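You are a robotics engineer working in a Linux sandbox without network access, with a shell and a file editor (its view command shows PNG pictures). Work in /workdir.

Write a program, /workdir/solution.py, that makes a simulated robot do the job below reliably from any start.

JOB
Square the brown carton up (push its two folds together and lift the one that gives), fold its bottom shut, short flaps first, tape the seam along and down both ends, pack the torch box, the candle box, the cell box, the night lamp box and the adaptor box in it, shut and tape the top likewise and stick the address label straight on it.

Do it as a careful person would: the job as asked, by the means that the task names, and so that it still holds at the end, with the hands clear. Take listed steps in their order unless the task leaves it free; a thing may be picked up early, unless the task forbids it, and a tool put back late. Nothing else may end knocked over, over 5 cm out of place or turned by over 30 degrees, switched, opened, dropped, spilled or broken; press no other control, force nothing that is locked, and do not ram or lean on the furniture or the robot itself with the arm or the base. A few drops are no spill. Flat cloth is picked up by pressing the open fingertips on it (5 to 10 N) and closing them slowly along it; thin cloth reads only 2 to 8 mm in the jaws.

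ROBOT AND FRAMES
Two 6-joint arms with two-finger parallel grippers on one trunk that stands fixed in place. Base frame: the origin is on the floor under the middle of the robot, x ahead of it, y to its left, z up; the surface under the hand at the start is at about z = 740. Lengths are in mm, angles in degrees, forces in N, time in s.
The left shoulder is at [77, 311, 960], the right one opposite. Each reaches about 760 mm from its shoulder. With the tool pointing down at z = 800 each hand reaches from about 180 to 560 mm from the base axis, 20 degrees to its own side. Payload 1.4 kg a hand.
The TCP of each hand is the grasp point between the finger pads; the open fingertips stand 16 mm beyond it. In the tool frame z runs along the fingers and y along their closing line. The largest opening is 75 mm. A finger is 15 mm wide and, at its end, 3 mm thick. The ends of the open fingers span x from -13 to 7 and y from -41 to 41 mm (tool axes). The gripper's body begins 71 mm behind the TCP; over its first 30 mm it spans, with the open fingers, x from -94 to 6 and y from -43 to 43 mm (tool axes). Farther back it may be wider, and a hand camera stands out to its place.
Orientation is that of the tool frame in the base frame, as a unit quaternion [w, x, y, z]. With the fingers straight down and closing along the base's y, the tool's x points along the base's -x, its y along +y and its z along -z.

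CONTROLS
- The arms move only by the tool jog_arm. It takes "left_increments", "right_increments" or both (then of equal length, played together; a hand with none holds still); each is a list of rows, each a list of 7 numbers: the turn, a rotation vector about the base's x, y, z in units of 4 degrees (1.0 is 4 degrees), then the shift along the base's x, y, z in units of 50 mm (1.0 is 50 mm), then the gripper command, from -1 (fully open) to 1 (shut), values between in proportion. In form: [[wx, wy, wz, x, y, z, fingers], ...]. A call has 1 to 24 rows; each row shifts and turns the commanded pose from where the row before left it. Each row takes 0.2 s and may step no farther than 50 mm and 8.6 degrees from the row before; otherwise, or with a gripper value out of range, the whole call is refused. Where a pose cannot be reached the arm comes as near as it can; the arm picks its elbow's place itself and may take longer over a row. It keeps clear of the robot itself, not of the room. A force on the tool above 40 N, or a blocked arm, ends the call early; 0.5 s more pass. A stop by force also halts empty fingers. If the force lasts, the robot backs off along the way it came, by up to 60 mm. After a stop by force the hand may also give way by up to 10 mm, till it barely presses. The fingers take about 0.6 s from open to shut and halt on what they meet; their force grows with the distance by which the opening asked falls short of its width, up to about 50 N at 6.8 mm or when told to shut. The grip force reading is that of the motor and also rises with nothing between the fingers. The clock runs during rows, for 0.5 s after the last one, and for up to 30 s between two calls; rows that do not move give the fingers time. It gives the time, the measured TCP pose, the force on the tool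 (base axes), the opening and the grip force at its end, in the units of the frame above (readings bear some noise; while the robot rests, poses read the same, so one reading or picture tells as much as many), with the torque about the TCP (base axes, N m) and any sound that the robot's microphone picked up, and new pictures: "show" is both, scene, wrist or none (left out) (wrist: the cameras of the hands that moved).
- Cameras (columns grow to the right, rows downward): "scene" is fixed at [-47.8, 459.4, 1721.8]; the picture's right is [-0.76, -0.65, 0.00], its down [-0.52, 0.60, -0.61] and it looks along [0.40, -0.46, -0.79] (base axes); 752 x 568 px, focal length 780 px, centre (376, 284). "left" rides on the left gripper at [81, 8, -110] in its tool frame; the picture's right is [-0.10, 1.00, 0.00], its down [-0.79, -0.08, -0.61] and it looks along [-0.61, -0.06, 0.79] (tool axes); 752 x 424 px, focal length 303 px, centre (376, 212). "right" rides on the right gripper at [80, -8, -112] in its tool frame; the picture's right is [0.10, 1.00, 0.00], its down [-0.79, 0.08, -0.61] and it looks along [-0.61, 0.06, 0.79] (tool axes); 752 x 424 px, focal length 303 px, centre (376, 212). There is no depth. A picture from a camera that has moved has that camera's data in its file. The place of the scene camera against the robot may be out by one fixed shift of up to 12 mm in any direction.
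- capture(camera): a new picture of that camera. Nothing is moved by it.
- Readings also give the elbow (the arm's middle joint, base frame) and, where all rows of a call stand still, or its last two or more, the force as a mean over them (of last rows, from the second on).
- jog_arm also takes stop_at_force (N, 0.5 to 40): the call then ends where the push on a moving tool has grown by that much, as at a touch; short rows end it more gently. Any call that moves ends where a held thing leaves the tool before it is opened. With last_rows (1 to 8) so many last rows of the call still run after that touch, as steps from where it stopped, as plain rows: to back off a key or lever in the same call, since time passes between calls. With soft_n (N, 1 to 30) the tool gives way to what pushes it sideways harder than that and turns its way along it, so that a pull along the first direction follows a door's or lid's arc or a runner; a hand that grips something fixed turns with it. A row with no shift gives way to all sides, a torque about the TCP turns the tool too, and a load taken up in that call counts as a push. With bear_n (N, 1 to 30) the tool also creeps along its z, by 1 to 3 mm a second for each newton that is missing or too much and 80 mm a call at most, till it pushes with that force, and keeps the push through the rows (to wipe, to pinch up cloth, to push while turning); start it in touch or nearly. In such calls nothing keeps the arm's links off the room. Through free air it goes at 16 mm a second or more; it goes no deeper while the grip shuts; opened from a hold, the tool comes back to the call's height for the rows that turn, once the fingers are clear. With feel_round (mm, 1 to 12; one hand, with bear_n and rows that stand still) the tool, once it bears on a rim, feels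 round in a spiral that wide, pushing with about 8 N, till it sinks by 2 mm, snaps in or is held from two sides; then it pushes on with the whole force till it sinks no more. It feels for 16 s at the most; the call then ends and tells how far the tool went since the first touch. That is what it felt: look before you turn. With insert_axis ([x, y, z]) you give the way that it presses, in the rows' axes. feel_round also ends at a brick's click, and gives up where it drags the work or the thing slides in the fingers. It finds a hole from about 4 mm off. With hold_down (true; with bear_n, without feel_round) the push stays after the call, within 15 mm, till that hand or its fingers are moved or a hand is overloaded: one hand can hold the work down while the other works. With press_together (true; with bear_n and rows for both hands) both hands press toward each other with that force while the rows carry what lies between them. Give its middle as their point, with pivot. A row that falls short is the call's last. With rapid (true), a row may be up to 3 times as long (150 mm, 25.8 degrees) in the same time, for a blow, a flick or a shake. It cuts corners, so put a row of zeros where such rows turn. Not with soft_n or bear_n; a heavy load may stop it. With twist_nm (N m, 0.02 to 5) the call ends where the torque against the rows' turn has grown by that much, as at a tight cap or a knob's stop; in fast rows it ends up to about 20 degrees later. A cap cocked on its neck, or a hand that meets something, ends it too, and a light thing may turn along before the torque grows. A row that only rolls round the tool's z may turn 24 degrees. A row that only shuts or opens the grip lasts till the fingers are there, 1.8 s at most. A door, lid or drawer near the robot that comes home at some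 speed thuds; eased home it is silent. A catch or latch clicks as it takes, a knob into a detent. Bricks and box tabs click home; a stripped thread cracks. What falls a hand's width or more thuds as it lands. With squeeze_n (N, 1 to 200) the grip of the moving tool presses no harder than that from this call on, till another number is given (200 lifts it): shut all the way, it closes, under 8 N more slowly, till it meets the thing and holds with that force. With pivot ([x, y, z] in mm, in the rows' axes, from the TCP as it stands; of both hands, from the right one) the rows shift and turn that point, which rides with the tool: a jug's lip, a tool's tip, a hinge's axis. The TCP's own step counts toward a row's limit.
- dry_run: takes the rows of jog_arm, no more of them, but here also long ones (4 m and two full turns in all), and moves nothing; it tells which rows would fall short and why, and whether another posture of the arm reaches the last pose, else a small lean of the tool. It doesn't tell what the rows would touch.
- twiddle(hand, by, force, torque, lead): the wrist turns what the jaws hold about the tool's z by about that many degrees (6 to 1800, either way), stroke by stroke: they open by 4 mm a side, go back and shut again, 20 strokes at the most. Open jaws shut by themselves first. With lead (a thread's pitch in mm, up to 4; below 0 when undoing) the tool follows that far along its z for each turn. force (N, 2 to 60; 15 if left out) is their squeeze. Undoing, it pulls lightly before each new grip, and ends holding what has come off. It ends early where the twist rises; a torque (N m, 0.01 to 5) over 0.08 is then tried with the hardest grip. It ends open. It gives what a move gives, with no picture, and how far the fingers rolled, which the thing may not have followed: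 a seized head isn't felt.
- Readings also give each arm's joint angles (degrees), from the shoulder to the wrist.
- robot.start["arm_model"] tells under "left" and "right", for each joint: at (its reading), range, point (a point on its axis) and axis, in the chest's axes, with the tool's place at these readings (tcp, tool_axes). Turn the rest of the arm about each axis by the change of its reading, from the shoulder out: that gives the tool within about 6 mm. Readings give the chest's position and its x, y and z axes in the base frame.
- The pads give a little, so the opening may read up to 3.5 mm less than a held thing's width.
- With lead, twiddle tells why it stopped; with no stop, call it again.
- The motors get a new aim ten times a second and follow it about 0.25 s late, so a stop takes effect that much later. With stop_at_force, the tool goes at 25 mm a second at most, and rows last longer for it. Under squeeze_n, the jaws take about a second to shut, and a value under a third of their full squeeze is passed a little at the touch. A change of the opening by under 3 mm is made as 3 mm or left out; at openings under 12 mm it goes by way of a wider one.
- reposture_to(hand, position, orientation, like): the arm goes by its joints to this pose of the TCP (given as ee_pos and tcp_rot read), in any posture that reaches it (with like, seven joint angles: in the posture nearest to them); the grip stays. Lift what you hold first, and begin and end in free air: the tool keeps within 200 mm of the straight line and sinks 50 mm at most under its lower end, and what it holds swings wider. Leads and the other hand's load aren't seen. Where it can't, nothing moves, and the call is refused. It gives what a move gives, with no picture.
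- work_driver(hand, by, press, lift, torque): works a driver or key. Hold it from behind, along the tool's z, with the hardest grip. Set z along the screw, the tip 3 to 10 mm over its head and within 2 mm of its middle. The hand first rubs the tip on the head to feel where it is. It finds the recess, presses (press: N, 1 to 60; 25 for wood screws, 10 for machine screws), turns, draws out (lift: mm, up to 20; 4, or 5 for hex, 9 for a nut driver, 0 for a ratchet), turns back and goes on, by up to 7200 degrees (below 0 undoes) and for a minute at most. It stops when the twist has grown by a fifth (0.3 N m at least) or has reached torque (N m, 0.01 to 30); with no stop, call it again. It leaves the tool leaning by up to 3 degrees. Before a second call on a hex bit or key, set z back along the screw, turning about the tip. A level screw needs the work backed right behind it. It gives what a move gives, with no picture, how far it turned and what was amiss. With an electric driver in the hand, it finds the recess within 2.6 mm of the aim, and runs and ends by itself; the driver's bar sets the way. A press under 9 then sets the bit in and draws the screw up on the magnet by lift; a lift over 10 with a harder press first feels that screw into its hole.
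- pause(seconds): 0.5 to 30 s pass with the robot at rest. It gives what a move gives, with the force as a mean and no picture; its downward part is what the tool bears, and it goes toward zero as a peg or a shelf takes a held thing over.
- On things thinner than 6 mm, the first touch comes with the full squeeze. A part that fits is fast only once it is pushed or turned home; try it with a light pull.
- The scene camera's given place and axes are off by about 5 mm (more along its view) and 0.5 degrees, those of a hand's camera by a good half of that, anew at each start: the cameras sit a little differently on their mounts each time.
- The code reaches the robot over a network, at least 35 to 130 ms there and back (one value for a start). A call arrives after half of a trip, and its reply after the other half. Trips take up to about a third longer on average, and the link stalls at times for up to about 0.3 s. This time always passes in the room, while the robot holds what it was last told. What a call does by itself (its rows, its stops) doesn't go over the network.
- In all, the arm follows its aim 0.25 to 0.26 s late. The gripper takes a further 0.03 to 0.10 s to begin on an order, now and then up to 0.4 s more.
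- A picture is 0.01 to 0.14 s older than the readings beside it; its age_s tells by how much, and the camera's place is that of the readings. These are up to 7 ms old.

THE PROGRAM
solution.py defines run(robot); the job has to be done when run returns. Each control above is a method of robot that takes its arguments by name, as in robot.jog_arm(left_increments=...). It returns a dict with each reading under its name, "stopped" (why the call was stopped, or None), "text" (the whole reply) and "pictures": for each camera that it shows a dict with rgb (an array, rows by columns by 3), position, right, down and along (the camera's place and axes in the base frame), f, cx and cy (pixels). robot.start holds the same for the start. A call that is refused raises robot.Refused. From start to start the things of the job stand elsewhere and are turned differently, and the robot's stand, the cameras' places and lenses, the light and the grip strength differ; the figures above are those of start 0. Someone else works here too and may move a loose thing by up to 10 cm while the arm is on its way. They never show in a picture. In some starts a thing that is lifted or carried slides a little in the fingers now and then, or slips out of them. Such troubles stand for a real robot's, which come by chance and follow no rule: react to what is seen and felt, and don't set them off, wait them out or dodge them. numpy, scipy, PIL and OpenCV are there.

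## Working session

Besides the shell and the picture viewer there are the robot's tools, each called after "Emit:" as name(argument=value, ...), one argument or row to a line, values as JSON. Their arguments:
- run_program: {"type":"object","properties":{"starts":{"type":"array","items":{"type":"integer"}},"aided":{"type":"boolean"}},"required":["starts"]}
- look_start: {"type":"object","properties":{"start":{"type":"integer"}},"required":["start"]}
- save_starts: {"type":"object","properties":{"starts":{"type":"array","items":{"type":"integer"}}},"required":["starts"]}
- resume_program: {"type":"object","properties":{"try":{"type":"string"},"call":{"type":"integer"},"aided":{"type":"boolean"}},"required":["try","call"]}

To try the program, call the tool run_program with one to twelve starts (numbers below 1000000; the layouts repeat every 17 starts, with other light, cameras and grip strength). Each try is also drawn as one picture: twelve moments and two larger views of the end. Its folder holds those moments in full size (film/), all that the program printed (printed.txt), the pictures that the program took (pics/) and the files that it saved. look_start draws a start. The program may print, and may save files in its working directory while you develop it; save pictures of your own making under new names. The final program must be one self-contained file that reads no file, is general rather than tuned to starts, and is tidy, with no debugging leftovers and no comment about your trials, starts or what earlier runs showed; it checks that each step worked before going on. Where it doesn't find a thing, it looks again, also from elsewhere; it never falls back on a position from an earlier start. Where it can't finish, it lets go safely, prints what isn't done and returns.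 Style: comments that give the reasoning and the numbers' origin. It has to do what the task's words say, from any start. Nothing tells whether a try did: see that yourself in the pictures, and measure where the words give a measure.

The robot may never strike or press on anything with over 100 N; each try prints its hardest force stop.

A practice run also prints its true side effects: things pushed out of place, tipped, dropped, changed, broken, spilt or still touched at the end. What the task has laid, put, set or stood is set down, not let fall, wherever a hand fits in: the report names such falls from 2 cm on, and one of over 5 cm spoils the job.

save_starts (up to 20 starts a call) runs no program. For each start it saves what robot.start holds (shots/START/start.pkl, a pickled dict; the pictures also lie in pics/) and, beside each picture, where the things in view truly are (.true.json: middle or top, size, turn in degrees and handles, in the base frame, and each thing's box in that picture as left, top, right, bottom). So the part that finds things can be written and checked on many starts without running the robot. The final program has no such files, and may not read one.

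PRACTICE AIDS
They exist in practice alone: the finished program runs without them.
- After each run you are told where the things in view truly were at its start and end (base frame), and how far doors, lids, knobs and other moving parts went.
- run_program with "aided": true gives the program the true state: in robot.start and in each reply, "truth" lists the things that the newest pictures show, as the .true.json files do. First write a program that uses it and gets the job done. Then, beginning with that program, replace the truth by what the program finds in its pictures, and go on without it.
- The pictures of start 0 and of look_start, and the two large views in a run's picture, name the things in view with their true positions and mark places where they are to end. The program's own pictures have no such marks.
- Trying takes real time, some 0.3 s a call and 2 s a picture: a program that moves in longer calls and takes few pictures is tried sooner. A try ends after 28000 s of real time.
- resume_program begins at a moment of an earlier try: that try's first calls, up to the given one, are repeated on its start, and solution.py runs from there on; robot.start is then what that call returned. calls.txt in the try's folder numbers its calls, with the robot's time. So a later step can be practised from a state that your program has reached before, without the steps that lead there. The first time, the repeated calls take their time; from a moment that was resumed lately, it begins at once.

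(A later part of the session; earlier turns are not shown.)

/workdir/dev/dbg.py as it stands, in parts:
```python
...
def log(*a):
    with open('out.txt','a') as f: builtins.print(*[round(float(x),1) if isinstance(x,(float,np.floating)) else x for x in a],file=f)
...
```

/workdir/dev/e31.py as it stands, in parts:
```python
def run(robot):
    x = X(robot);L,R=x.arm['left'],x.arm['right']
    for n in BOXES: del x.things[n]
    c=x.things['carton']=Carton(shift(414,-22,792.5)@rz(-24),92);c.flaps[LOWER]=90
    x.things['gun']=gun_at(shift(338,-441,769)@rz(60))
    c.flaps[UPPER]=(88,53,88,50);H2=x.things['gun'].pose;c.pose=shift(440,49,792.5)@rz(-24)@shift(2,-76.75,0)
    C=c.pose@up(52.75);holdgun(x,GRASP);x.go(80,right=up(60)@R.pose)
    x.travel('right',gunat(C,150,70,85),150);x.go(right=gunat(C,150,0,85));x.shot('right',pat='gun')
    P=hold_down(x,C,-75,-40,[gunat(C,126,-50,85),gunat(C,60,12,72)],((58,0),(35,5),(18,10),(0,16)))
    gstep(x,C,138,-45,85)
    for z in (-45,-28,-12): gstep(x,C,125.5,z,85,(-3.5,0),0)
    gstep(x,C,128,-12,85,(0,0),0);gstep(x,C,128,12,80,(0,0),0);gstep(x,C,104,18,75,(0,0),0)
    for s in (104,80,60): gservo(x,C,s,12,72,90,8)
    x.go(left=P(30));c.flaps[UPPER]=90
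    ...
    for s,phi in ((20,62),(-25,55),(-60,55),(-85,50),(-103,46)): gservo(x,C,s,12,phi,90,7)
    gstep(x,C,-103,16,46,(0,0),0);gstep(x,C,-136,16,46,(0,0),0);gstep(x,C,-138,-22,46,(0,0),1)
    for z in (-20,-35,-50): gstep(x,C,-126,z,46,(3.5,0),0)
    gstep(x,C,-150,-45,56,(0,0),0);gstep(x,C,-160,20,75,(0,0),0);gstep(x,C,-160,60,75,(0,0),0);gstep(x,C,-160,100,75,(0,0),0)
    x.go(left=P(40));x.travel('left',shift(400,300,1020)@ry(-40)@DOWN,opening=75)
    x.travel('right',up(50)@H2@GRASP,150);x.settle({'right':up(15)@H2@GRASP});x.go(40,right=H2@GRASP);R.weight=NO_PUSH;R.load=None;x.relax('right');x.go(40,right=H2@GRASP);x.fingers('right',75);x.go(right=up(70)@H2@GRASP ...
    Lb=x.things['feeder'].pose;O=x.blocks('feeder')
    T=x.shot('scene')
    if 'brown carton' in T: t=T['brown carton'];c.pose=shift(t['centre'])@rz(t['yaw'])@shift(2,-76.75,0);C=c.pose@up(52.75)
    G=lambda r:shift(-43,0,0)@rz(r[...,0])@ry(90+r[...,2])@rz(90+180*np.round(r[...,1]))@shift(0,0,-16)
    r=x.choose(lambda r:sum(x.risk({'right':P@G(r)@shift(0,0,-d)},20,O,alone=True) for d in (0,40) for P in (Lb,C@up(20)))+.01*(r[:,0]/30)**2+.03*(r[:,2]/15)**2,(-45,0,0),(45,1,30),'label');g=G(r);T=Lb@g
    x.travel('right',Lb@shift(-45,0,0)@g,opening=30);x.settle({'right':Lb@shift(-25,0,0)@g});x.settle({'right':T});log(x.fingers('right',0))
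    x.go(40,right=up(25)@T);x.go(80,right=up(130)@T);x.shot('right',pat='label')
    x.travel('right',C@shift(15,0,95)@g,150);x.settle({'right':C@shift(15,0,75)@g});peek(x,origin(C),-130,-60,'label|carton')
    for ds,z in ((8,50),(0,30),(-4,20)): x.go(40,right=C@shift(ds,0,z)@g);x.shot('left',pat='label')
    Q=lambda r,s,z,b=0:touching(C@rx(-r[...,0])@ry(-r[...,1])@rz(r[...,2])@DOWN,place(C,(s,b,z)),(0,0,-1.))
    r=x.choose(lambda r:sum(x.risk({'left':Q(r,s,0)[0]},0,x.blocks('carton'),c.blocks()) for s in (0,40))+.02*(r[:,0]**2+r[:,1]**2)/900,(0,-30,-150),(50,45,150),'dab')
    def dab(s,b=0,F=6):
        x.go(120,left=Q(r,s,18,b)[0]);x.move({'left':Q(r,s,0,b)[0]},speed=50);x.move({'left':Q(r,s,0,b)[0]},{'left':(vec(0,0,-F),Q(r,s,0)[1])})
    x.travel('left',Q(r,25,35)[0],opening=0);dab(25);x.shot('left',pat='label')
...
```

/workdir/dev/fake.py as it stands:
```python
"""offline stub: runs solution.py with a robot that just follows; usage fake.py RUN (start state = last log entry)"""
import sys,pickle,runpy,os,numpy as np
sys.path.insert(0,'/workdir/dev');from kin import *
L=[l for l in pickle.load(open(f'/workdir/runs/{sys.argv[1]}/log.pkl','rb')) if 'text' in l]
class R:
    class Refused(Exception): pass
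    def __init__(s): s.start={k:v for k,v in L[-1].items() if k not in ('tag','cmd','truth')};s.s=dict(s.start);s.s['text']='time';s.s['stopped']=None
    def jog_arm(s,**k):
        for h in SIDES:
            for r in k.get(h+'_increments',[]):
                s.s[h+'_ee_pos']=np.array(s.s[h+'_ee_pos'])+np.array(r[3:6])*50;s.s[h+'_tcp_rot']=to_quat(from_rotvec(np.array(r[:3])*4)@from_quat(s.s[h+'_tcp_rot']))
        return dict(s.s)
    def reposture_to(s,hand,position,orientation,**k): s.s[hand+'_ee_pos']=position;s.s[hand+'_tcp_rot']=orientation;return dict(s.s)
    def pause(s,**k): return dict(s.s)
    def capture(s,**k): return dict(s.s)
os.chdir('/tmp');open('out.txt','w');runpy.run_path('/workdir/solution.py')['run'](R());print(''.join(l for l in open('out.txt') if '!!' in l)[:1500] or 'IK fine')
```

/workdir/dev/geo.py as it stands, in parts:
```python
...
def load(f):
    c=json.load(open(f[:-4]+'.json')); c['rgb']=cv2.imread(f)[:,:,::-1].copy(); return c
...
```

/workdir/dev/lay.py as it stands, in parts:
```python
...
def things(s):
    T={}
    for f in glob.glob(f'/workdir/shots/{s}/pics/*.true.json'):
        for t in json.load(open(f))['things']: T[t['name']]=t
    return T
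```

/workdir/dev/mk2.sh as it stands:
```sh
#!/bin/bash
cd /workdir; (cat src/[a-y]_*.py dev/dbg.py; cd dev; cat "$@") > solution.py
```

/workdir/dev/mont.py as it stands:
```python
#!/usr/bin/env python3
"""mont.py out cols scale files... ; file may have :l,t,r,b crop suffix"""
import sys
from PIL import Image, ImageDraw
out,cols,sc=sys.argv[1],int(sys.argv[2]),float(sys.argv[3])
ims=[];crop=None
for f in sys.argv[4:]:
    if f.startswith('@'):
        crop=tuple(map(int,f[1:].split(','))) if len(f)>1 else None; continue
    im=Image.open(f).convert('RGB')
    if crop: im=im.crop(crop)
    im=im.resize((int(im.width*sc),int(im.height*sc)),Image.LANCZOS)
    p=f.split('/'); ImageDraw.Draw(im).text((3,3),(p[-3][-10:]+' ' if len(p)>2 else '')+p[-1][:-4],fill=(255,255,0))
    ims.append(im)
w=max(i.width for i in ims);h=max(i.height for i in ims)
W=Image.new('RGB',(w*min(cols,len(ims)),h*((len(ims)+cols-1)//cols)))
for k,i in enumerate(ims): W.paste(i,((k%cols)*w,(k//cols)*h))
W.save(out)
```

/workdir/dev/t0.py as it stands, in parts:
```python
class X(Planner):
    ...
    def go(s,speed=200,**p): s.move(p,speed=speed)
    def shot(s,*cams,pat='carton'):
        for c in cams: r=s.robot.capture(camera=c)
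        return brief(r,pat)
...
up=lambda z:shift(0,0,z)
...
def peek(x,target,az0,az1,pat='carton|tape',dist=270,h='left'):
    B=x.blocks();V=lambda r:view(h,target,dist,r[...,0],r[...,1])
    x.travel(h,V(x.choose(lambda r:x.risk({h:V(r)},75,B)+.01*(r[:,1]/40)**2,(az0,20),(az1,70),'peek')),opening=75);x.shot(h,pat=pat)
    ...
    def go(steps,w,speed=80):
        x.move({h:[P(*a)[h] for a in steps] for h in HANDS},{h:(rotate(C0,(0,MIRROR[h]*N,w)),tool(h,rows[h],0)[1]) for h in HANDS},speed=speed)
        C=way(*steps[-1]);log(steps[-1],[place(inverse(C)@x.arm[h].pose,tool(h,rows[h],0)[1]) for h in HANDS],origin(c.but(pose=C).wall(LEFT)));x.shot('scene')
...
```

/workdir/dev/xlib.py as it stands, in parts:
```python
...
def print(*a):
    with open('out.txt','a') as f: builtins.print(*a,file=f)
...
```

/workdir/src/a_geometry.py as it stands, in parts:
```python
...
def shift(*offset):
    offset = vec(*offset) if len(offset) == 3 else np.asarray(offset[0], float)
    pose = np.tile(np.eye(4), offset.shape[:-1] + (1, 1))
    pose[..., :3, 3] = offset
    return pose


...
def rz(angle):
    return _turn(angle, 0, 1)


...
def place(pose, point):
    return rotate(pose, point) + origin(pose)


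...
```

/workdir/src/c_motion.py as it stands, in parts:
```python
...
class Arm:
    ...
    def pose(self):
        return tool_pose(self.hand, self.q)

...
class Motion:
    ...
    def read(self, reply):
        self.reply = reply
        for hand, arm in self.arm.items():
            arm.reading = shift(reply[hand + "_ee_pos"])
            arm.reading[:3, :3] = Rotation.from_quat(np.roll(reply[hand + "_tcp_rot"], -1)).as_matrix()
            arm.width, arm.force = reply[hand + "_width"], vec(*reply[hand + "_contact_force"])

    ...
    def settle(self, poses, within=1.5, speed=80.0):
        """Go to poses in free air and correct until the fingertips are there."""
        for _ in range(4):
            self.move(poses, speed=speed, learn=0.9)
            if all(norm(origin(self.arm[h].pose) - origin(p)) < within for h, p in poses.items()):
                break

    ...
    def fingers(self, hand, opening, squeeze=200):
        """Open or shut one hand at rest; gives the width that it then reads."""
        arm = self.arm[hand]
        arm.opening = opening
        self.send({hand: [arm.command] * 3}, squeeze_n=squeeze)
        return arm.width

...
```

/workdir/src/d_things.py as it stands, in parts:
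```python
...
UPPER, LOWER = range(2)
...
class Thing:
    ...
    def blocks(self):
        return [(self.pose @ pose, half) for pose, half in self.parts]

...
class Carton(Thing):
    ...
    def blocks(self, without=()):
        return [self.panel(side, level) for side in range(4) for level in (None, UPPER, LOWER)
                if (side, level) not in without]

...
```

```bash
cd /workdir; grep -vE 'plan |why' runs/038_start5/out.txt | cut -c1-170 | sed 's/ tilt 90//; s/brown carton//; s/label feeder.*//'; ls runs/038_start5/pics | grep png | tr '\n' ' '
```

```text
   T red tape gun:[576, -96, 996] yaw -9.0 tilt 91
hold 35 [-83.6   2.   25.7] [-0.8 -0.5  3.1]
hold 18 [-84.5   3.7   8.9] [ 0.6 -1.   8.1]
hold 0 [-85.1   4.9  -3.3] [-0.7  0.6 18.4]
13 (138, -45, 85) roller [138.   -1.8 -45.5] phi 85 ax [-0.2  0.4] F [ 1.1  0.3 -2.5] 21.8
  >> 14 heard: rip
14 (126, -45, 85) roller [126.3  -0.5 -48.3] phi 85 ax [ 0.  -0.2] F [ 6.5  1.4 -5.4] 21.8
15 (126, -28, 85) roller [126.6   0.2 -33.1] phi 85 ax [ 0.1 -0.1] F [ 3.9 -1.1 -5.8] 21.8
16 (126, -12, 85) roller [126.8   0.8 -16.5] phi 85 ax [ 0.  -0.2] F [ 4.3 -0.8 -6.1] 21.8
17 (128, -12, 85) roller [130.1   0.2 -15.1] phi 85 ax [-0.5 -0.1] F [-2.2 -1.7 -6.2] 21.8
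18 (128, 12, 80) roller [129.2   2.3  11.9] phi 80 ax [ 0.2 -0.3] F [ 3.2  1.5 -4.9] 21.8
19 (104, 18, 75) roller [102.9   1.4  15.8] phi 75 ax [ 0.  -0.2] F [-0.2 -0.4 -3.6] 21.8
  >> 20 heard: rip
20 (104, 12, 72) roller [86.8  0.8  4.7] phi 75 ax [1.4 0.6] F [3.4 1.3 4.5] 21.8
21 (80, 12, 72) roller [83.5 -1.6  5.7] phi 72 ax [-0.3  0.4] F [2.2 1.7 2.3] 21.8
  >> 22 heard: rip
22 (60, 12, 72) roller [61.3 -1.9  5.8] phi 72 ax [-0.4  0.4] F [2.4 0.7 3.3] 21.8
  >> 27 heard: rip, rip
27 (20, 12, 62) roller [15.9 -2.1  6.9] phi 63 ax [0.4 0.4] F [0.3 0.9 2. ] 21.8
  >> 28 heard: rip
28 (-25, 12, 55) roller [-23.3  -2.3   7.4] phi 55 ax [-0.4  0.5] F [1.5 0.6 2.7] 21.8
  >> 29 heard: rip
29 (-60, 12, 55) roller [-58.3  -1.5   8. ] phi 55 ax [-0.2  0.3] F [1.7 2.1 2.6] 21.8
  >> 30 heard: rip
30 (-85, 12, 50) roller [-84.8  -2.    8.5] phi 50 ax [0.1 0.4] F [1.4 0.5 5. ] 21.8
  >> 31 heard: rip
31 (-103, 12, 46) roller [-103.3   -2.2    8.1] phi 46 ax [-0.   0.4] F [2.7 0.4 5.6] 21.8
32 (-103, 16, 46) roller [-102.7    0.1   15.5] phi 46 ax [ 0.1 -0.6] F [-0.3 -0.3 -5.6] 21.8
33 (-136, 16, 46) roller [-136.1   -1.5   12.1] phi 46 ax [0.5 0.4] F [ 1.9 -3.  -4.4] 21.8
34 (-138, -22, 46) roller [-139.7   -0.3  -23.8] phi 46 ax [ 0. -0.] F [1.3 0.6 0.4] 21.8
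  >> 35 heard: rip
35 (-126, -20, 46) roller [-124.5   -2.2  -20.2] phi 45 ax [0.3 0.5] F [-6.8  1.2 -5.4] 21.8
36 (-126, -35, 46) roller [-125.4   -1.6  -37.1] phi 45 ax [0.3 0.5] F [-3.7 -0.  -1.6] 21.8
37 (-126, -50, 46) roller [-125.1   -0.5  -49.9] phi 45 ax [0.3 0.3] F [-4.2  0.  -1.7] 21.8
38 (-150, -45, 56) roller [-150.5    2.5  -42. ] phi 56 ax [ 0.3 -0.7] F [-0.7 -2.9 -4.6] 21.8
39 (-160, 20, 75) roller [-160.5    1.8   22.2] phi 75 ax [ 0.1 -0.7] F [-0.3  1.1 -8.2] 21.8
40 (-160, 60, 75) roller [-160.9    1.8   61.3] phi 75 ax [ 0.1 -0.7] F [-0.3 -2.3 -7.9] 21.8
  >> 41 heard: snap
41 (-160, 100, 75) roller [-160.5    1.1  101.8] phi 75 ax [ 0.2 -0.7] F [-0.1  0.1 -6.1] 21.8
   T :[441, 76, 792] yaw -23.0 btf=90.3 ftf=90.2 ltf=90.0 lw=88.0 rtf=90.0
   T :[441, 76, 792] yaw -23.0 btf=90.3 ftf=90.2 ltf=90.0 lw=88.0 rtf=90.0
0.0
   T address label:[630, -210, 815] yaw -90.0 tilt 0 
   T address label:[630, -210, 815] yaw -90.0 tilt 0 :[441, 76, 792] yaw -23.0 bbf=90.0 btf=90.3 ftf=90.2 ltf=90.0 lw=88.0 rtf=90.0 rw=88.0 label feed
   T address label:[630, -210, 815] yaw -90.0 tilt 0 
   T address label:[630, -210, 815] yaw -90.0 tilt 0 
   T address label:[630, -210, 815] yaw -90.0 tilt 0 
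   T address label:[630, -210, 815] yaw -90.0 tilt 0 
   T address label:[630, -210, 815] yaw -90.0 tilt 0 
[-0.1 -2.1  1.3] [-11.8   0.8  20.1]
   T address label:[630, -210, 815] yaw -90.0 tilt 0 
[ 0.6 -1.8  1. ] [-24.4   1.1  20.6]
   T address label:[630, -210, 815] yaw -90.0 tilt 0 
[ 0.  -2.   0.9] [-49.3   0.9  20.1]
   T address label:[630, -210, 815] yaw -90.0 tilt 0 
   T address label:[630, -210, 815] yaw -90.0 tilt 0 
   T address label:[630, -210, 815] yaw -90.0 tilt 0 
   T address label:[630, -210, 815] yaw -90.0 tilt 0 
   T address label:[630, -210, 815] yaw -90.0 tilt 0 
   T address label:[630, -210, 815] yaw -90.0 tilt 0 :[441, 76, 792] yaw -23.0 btf=90.2 ftf=90.2 ltf=89.9 lw=88.0 rw=88.0
468_right.png 513_scene.png 514_scene.png 527_right.png 531_left.png 533_left.png 535_left.png 537_left.png 542_left.png 545_right.png 547_right.png 549_right.png 551_right.png 553_right.png 559_right.png 564_right.png 569_right.png 571_left.png 
```

```bash
cd /workdir/runs/038_start5/pics; python ../../../dev/mont.py /tmp/m.png 2 1 527_right.png 531_left.png 553_right.png 571_left.png; grep 'plan label' ../out.txt; sed -n '448,466p' ../calls.txt | tr '\n' ';'; ls ../film
```

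```text
  plan label [22.7  0.6 26. ] risk 0.15
448 731.0 s jog_arm;449 733.2 s jog_arm;450 734.1 s jog_arm;451 734.9 s jog_arm;452 735.6 s jog_arm;453 736.6 s jog_arm;454 737.4 s jog_arm;455 738.1 s jog_arm;456 738.9 s jog_arm;457 740.3 s jog_arm;458 741.6 s jog_arm;459 743.6 s jog_arm;460 743.6 s capture;461 746.8 s jog_arm;462 747.8 s jog_arm;463 751.4 s jog_arm;464 751.5 s capture;465 752.8 s jog_arm;466 752.9 s capture;00_556s.png
01_590s.png
02_590s.png
03_622s.png
04_656s.png
05_690s.png
06_690s.png
07_725s.png
08_725s.png
09_764s.png
10_764s.png
11_792s.png
```

View /tmp/m.png

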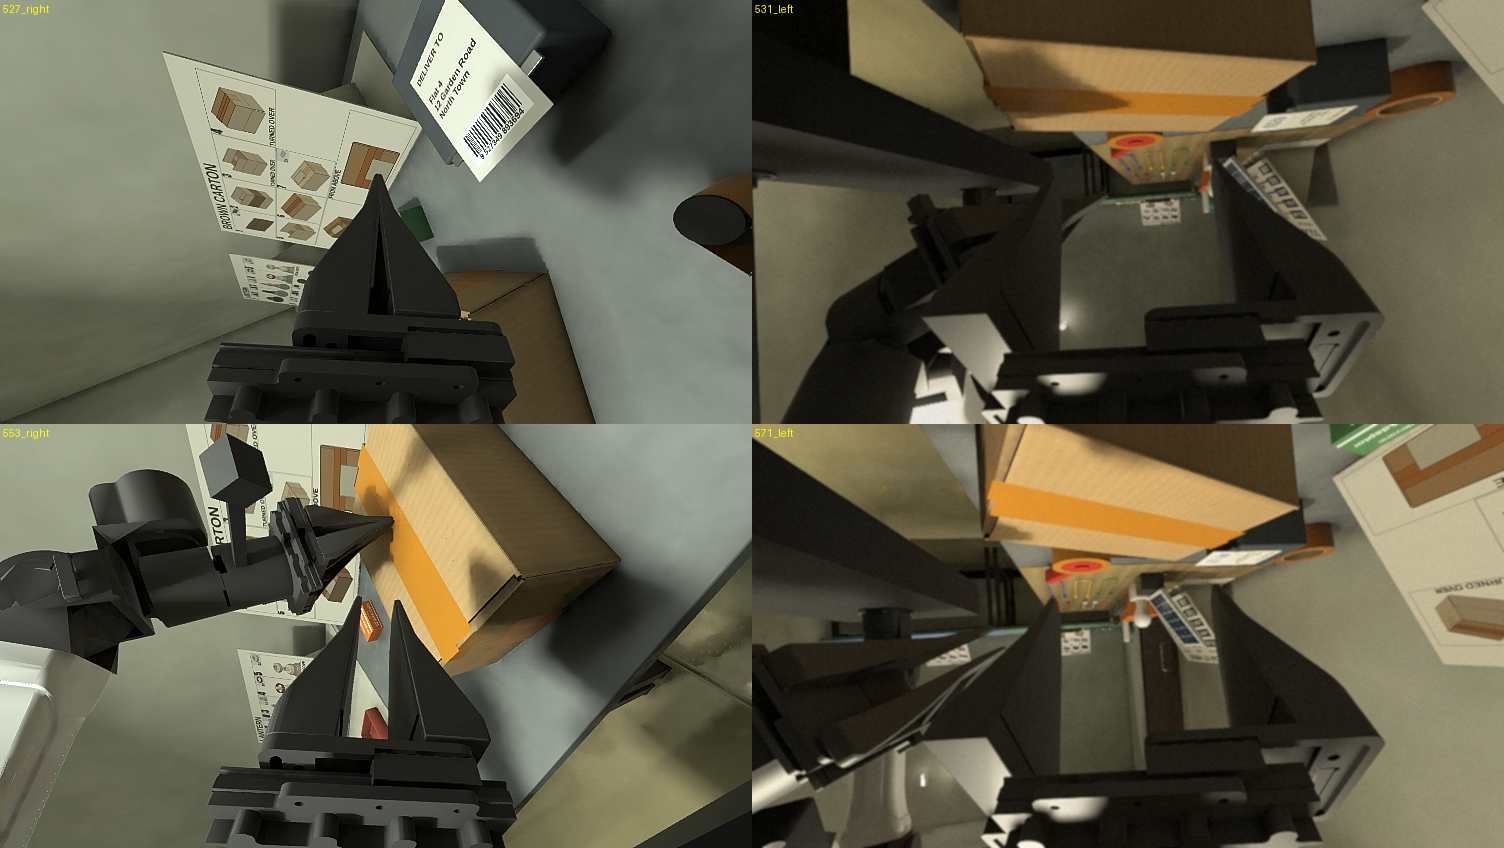

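```bash
cd /workdir; python - <<'E'
s=open('dev/e31.py').read()
a=s.index("    c.flaps[UPPER]=(88,53");b=s.index("    G=lambda r:shift(-43")
s=s[:a]+'''    c.flaps[UPPER]=90;c.pose=shift(441,76,792.5)@rz(-23)@shift(2,-76.75,0);C=c.pose@up(52.75);Lb=x.things['feeder'].pose;O=x.blocks('feeder')
'''+s[b:]
s=s.replace("shift(-43,0,0)","shift(-35,0,0)").replace("x.settle({'right':T});log(x.fingers('right',0))","x.settle({'right':T});x.shot('right',pat='label');log(x.fingers('right',0));x.shot('right',pat='label')").replace("(45,1,30)","(45,1,22)")
s+="    x.go(left=up(60)@L.pose);peek(x,place(C,(-113,0,-40)),0,45,'label',h='right',dist=220)\n"
open('dev/e32.py','w').write(s)
E
dev/mk2.sh t0.py t1.py e32.py; timeout 280 python dev/fake.py 038_start5; grep -E 'plan|why' /tmp/out.txt
```

```text
IK fine
  plan label [ 9.1  0.8 22. ] risk 0.12
  plan move the arm [ -6.2 -15.2  -2.4   8.1  -2.5   3.8] risk 0.04
  plan move the arm [-10.5 -17.9   5.2  10.2  -5.1   9.7] risk 0.08
  plan peek [-100.9   20. ] risk 0.01
  plan move the arm [ -1.4  -3.1 -11.4  -8.9   4.4   0.3] risk 0.02
  plan dab [  7.5   7.9 -67.2] risk 0.01
  plan peek [-78.3  20. ] risk 0.00
  plan move the arm [-4.1 -2.6 -2.9 -9.2  1.   3.4] risk 0.01
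  plan peek [45.  32.4] risk 0.01
```

Emit:
resume_program(
  try="038_start5",
  call=447,
  aided=true,
)

```text
start 5: the program ran to its end; ended at 797 s after 62 calls; force stops 0; side effects: none; picture: runs/039_start5/film.png
truly, at the start (base frame, mm): brown carton middle [410.0, 35.0, 742.0], turned -90.0 degrees; torch box middle [402.0, 399.0, 759.0], turned -8.0 degrees; brown carton inside top [365.0, 35.0, 818.0], turned -90.0 degrees; candle box middle [284.0, 288.0, 755.0], turned 93.0 degrees; cell box middle [648.0, 256.0, 752.0], turned -21.0 degrees; night lamp box middle [490.0, 240.0, 760.0], turned -4.0 degrees; adaptor box middle [606.0, 55.0, 760.0], turned -100.0 degrees; address label middle [630.0, -210.0, 815.0], turned -90.0 degrees; brown carton back bottom flap middle [321.0, -115.0, 751.0], turned to 0.0 degrees (shut 90.0, open 0.0); brown carton front bottom flap middle [321.0, 35.0, 742.0], turned to 0.0 degrees (shut 90.0, open 0.0); brown carton left bottom flap middle [325.0, 70.0, 748.0], turned to 0.0 degrees (shut 90.0, open 0.0); brown carton back wall middle [410.0, -115.0, 751.0], turned to 178.0 degrees (shut 90.0, open 0.0); brown carton left wall middle [410.0, 70.0, 748.0], turned to 2.0 degrees (shut 90.0, open 0.0); brown carton back top flap middle [499.0, -115.0, 751.0], turned to 0.0 degrees (shut 90.0, open 0.0); brown carton front top flap middle [499.0, 35.0, 742.0], turned to 0.0 degrees (shut 90.0, open 0.0); brown carton left top flap middle [495.0, 70.0, 748.0], turned to 0.0 degrees (shut 90.0, open 0.0)
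truly, at the end (base frame, mm): brown carton middle [440.0, 76.0, 792.0], turned -23.0 degrees; cell box middle [627.0, 257.0, 752.0], turned -21.0 degrees; adaptor box middle [627.0, 46.0, 760.0], turned -104.0 degrees; address label middle [414.0, -1.0, 846.0], turned -111.0 degrees; brown carton left top flap middle [345.0, 33.0, 839.0], turned to 89.9 degrees (shut 90.0, open 0.0); brown carton left wall middle [309.0, 47.0, 792.0], turned to 88.0 degrees (shut 90.0, open 0.0); brown carton back top flap middle [400.0, -33.0, 843.0], turned to 90.2 degrees (shut 90.0, open 0.0); brown carton front top flap middle [425.0, 40.0, 843.0], turned to 89.8 degrees (shut 90.0, open 0.0); brown carton back wall middle [385.0, -68.0, 792.0], turned to 92.0 degrees (shut 90.0, open 0.0); red tape gun middle [375.0, -342.0, 769.0], turned 59.0 degrees; carton leaflet middle [804.0, 120.0, 873.0], turned -90.0 degrees
truly, parts that move: brown carton back bottom flap turns from 90 (shut) to 0 (open) degrees: 0 at the start, 0 to 0 on the way, 0 at the end; brown carton front bottom flap turns from 90 (shut) to 0 (open) degrees: 0 at the start, 0 to 0 on the way, 0 at the end; brown carton left bottom flap turns from 90 (shut) to 0 (open) degrees: 0 at the start, 0 to 89.7 on the way, 89.7 at the end; brown carton back wall turns from 90 (shut) to 0 (open) degrees: 178 at the start, 92 to 178 on the way, 92 at the end; brown carton left wall turns from 90 (shut) to 0 (open) degrees: 2 at the start, 2 to 88 on the way, 88 at the end; brown carton back top flap turns from 90 (shut) to 0 (open) degrees: 0 at the start, 0 to 90.3 on the way, 90.2 at the end; brown carton front top flap turns from 90 (shut) to 0 (open) degrees: 0 at the start, 0 to 89.8 on the way, 89.8 at the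 end; brown carton left top flap turns from 90 (shut) to 0 (open) degrees: 0 at the start, 0 to 90.1 on the way, 89.9 at the end
```

```bash
cd /workdir; sed -n '440,448p' runs/038_start5/calls.txt | tr '\n' ';';grep -vE 'plan |why' runs/039_start5/out.txt | cut -c1-170 | sed 's/ tilt 90//; s/brown carton//; s/label feeder.*//'; ls runs/039_start5/pics | grep png | tr '\n' ' '
```

```text
440 717.7 s jog_arm;441 718.9 s jog_arm;442 719.8 s jog_arm;443 720.8 s jog_arm;444 723.2 s jog_arm;445 724.8 s jog_arm;446 724.8 s capture;447 724.9 s capture;448 731.0 s jog_arm;   T address label:[630, -210, 815] yaw -90.0 tilt 0 
0.3
   T address label:[632, -209, 823] yaw -88.0 tilt 2 
   T address label:[622, -209, 922] yaw -87.0 tilt 35 
   T address label:[425, -5, 893] yaw -111.0 tilt 36 :[440, 76, 792] yaw -23.0 btf=90.3 ftf=89.8 ltf=90.0 lw=88.0 rtf=90.0 rw=88.0 
   T address label:[422, -4, 874] yaw -111.0 tilt 32 
   T address label:[420, -2, 863] yaw -111.0 tilt 18 
   T address label:[418, -1, 858] yaw -111.0 tilt 13 
   T address label:[416, -1, 857] yaw -111.0 tilt 12 
   T address label:[415, -1, 853] yaw -111.0 tilt 2 
[ 0.2 -2.3  0.2] [-11.4   0.3  19.3]
   T address label:[415, -1, 852] yaw -111.0 tilt 2 
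[ 0.9 -2.2  0.6] [-25.1   0.7  19.2]
   T address label:[415, -1, 846] yaw -111.0 tilt 2 
[-0.2 -3.1  0.5] [-50.2   0.6  18.6]
   T address label:[415, -1, 846] yaw -111.0 tilt 2 
   T address label:[415, -1, 846] yaw -111.0 tilt 2 
   T address label:[414, -1, 846] yaw -111.0 tilt 2 
   T address label:[414, -1, 846] yaw -111.0 tilt 2 
   T address label:[414, -1, 846] yaw -111.0 tilt 2 
   T address label:[414, -1, 846] yaw -111.0 tilt 2 :[440, 76, 792] yaw -23.0 btf=90.2 ftf=89.8 ltf=89.9 lw=88.0 
   T address label:[414, -1, 846] yaw -111.0 tilt 2
516_scene.png 527_right.png 529_right.png 532_right.png 536_left.png 538_left.png 540_left.png 542_left.png 548_left.png 550_right.png 552_right.png 554_right.png 556_right.png 558_right.png 564_right.png 569_right.png 574_right.png 576_left.png 579_right.png 
```

```bash
cd /workdir/runs/039_start5/pics; python ../../../dev/mont.py /tmp/m.png 2 1 529_right.png 542_left.png 550_right.png 556_right.png 574_right.png 579_right.png; cd /workdir
```

```text
(no output)
```

View /tmp/m.png

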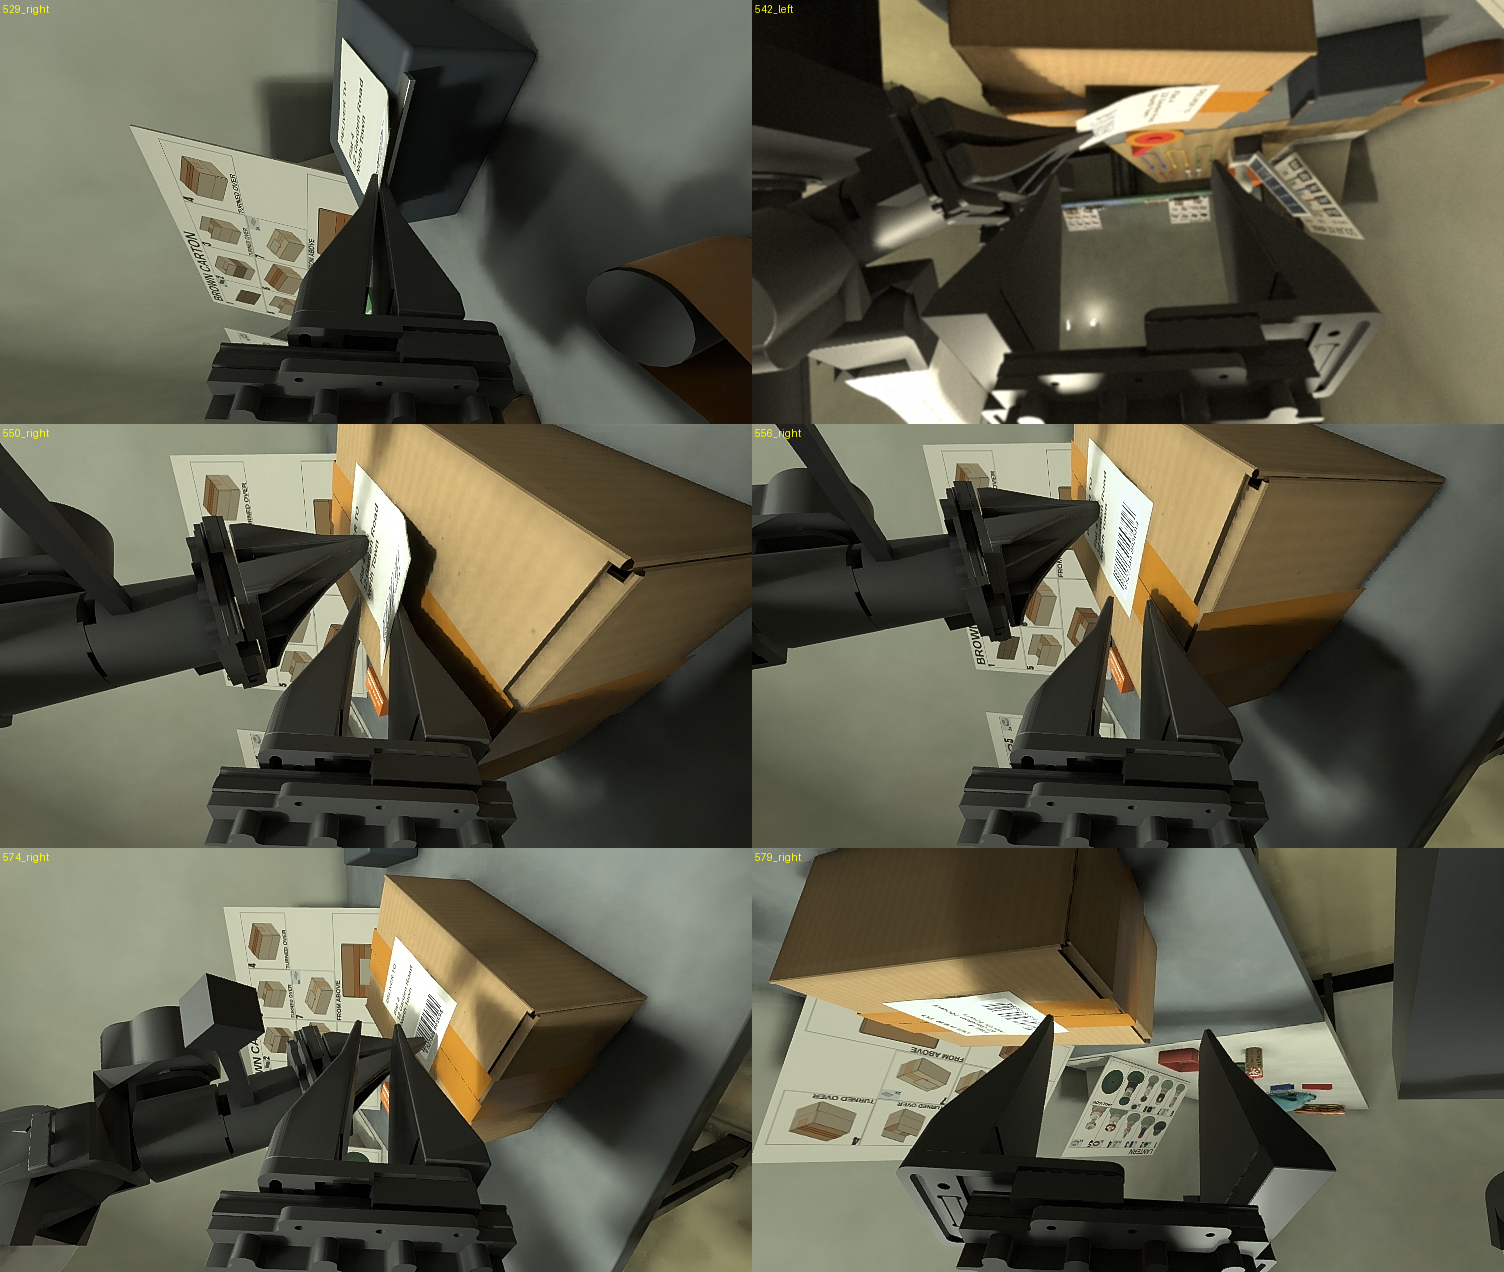

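```bash
cd /workdir; cat dev/cal3.py | cut -c1-220; ls runs | tr '\n' ' '; ls runs/005_start6/pics | grep png | tr '\n' ' '; cat runs/005_start6/pics/$(ls runs/005_start6/pics | grep 'left.json' | sed -n 2p) | tr -d ' \n' | cut -c1-500; python - <<'E'
import pickle
for s in (0,3,7):
    d=pickle.load(open(f'/workdir/shots/{s}/start.pkl','rb'))
    print({k:(round(v['f'],1),v['cx'],v['cy']) for k,v in d['pictures'].items()},list(d['pictures']['left']), d['left_ee_pos'],d['right_ee_pos'])
E
```

```text
import sys,pickle,json
from kin import *
from scipy.optimize import least_squares
np.set_printoptions(precision=2,suppress=True,linewidth=170)
def torques(h,q):
    p,R,(s,e,w,c)=fk(h,q,True); g=np.array([0,0,-9.81e-3]); ay=rz(SIGN[h]*q[0])[:,1]
    ms=[(1.4,(s+e)/2),(1.0,(e+w)/2),(.45,(w+c)/2),(.4,c+R[:,2]*20),(.7,c+R[:,2]*70)]
    M=lambda o,k:sum(np.cross(x-o,m*g) for m,x in ms[k:])
    a5=-SIGN[h]*np.cross(unit(c-w),ay)
    return np.array([0,M(s,0)@ay,M(e,1)@ay,M(w,2)@ay,M(c,3)@a5,0])
for run in sys.argv[1:]:
  O=pickle.load(open(run+'/cal.pkl','rb'))
  for h in SIDES:
    V=[o for o in O if o['h']==h]
    for o in V:
        l=o['l'];p=np.array(l[h+'_ee_pos']);R=from_quat(l[h+'_tcp_rot']);o['q']=ik(h,p,R)[0];o['cR']=R.T@o['R'];o['cp']=R.T@(o['p']-p);o['tau']=torques(h,o['q'])
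        o['Rt']=from_rotvec(o['x'][:3])@o['R'];o['pt']=o['p']+o['x'][3:]
        d=np.array([[a,b,1] for a in(-.9,0,.9) for b in(-.6,0,.3)]);dw=d@o['Rt'].T;o['d']=d;o['P']=o['pt']+dw*np.clip(abs((750-o['pt'][2])/dw[:,2:]),0,600)
    def res(x,pri=True):
        r=[]
        for o in V:
            p,R=fk(h,o['q']+x[:6]+np.r_[0,x[12:16],0]*o['tau']);q=(o['P']-p-R@(o['cp']+x[9:12]))@(R@from_rotvec(x[6:9])@o['cR'])
            r.append(((q[:,:2]/q[:,2:]-o['d'][:,:2])*303).ravel()/2)
        if not pri: return np.array(r)*2
        return np.r_[np.concatenate(r),x[:6]/2,x[6:9]/.3,x[9:12]/2,x[12:]/[.3,.3,1,1]]
    x=least_squares(res,np.zeros(16)).x
    print(run[-7:],h[0],'off',x[:6],'cam',x[6:12],'sag',x[12:],'rms px',np.sqrt((res(x,False)**2).mean()).round(2),'mean dq',x[:6]+np.r_[0,x[12:16],0]*np.mean([o['tau'] for o in V],0))
print(V[0]['tau'],V[0]['cp'],V[0]['cR'])
002_start6 003_start6 004_start6 005_start5 005_start6 005_start9 006_start6 007_start6 008_start6 009_start5 010_start5 011_start5 012_start5 013_start5 014_start5 015_start5 016_start5 017_start5 018_start5 019_start5 020_start5 021_start5 022_start5 023_start5 024_start5 025_start5 026_start5 027_start5 028_start5 029_start5 030_start5 031_start5 032_start5 033_start5 034_start5 035_start5 036_start5 037_start5 038_start5 039_start5 000_left.png 000_right.png 000_scene.png 001_scene.png 002_left.png 003_left.png 007_left.png 008_left.png 010_left.png 011_left.png 012_left.png 015_left.png 016_left.png 017_left.png 019_left.png 020_left.png 021_left.png 025_left.png 028_left.png 029_left.png 032_right.png 035_right.png 036_right.png 037_right.png 038_right.png 040_right.png 043_right.png 046_right.png 049_right.png 052_right.png 053_right.png 054_right.png 056_right.png 057_right.png 058_right.png 059_right.png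 {"position":[279.1,54.1,1094.2],"right":[0.9871,-0.0257,0.1579],"down":[-0.1298,-0.706,0.6961],"along":[0.0937,-0.7077,-0.7004],"f":303.3,"cx":376.0,"cy":212.0,"age_s":0.023}
{'scene': (780.3, 376.0, 284.0), 'right': (303.3, 376.0, 212.0), 'left': (303.3, 376.0, 212.0)} ['position', 'right', 'down', 'along', 'f', 'cx', 'cy', 'age_s', 'rgb'] [268.0, 458.8, 953.8] [350.6, -180.9, 956.1]
{'scene': (663.5, 376.0, 284.0), 'right': (303.3, 376.0, 212.0), 'left': (303.3, 376.0, 212.0)} ['position', 'right', 'down', 'along', 'f', 'cx', 'cy', 'age_s', 'rgb'] [236.6, 490.2, 997.1] [323.1, -83.4, 955.9]
{'scene': (780.3, 376.0, 284.0), 'right': (303.3, 376.0, 212.0), 'left': (303.3, 376.0, 212.0)} ['position', 'right', 'down', 'along', 'f', 'cx', 'cy', 'age_s', 'rgb'] [285.1, 431.7, 1005.4] [350.7, -180.1, 956.0]
```

```bash
cd /workdir; cat dev/lay.py | head -30 | cut -c1-200; python dev/mont.py /tmp/m.png 4 .5 $(for s in 0 1 2 3 4 6 7 8 9 10 11 12 13 14 15 16; do ls shots/$s/pics/*scene.png; done)
```

```text
import json,glob,numpy as np
def things(s):
    T={}
    for f in glob.glob(f'/workdir/shots/{s}/pics/*.true.json'):
        for t in json.load(open(f))['things']: T[t['name']]=t
    return T
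```

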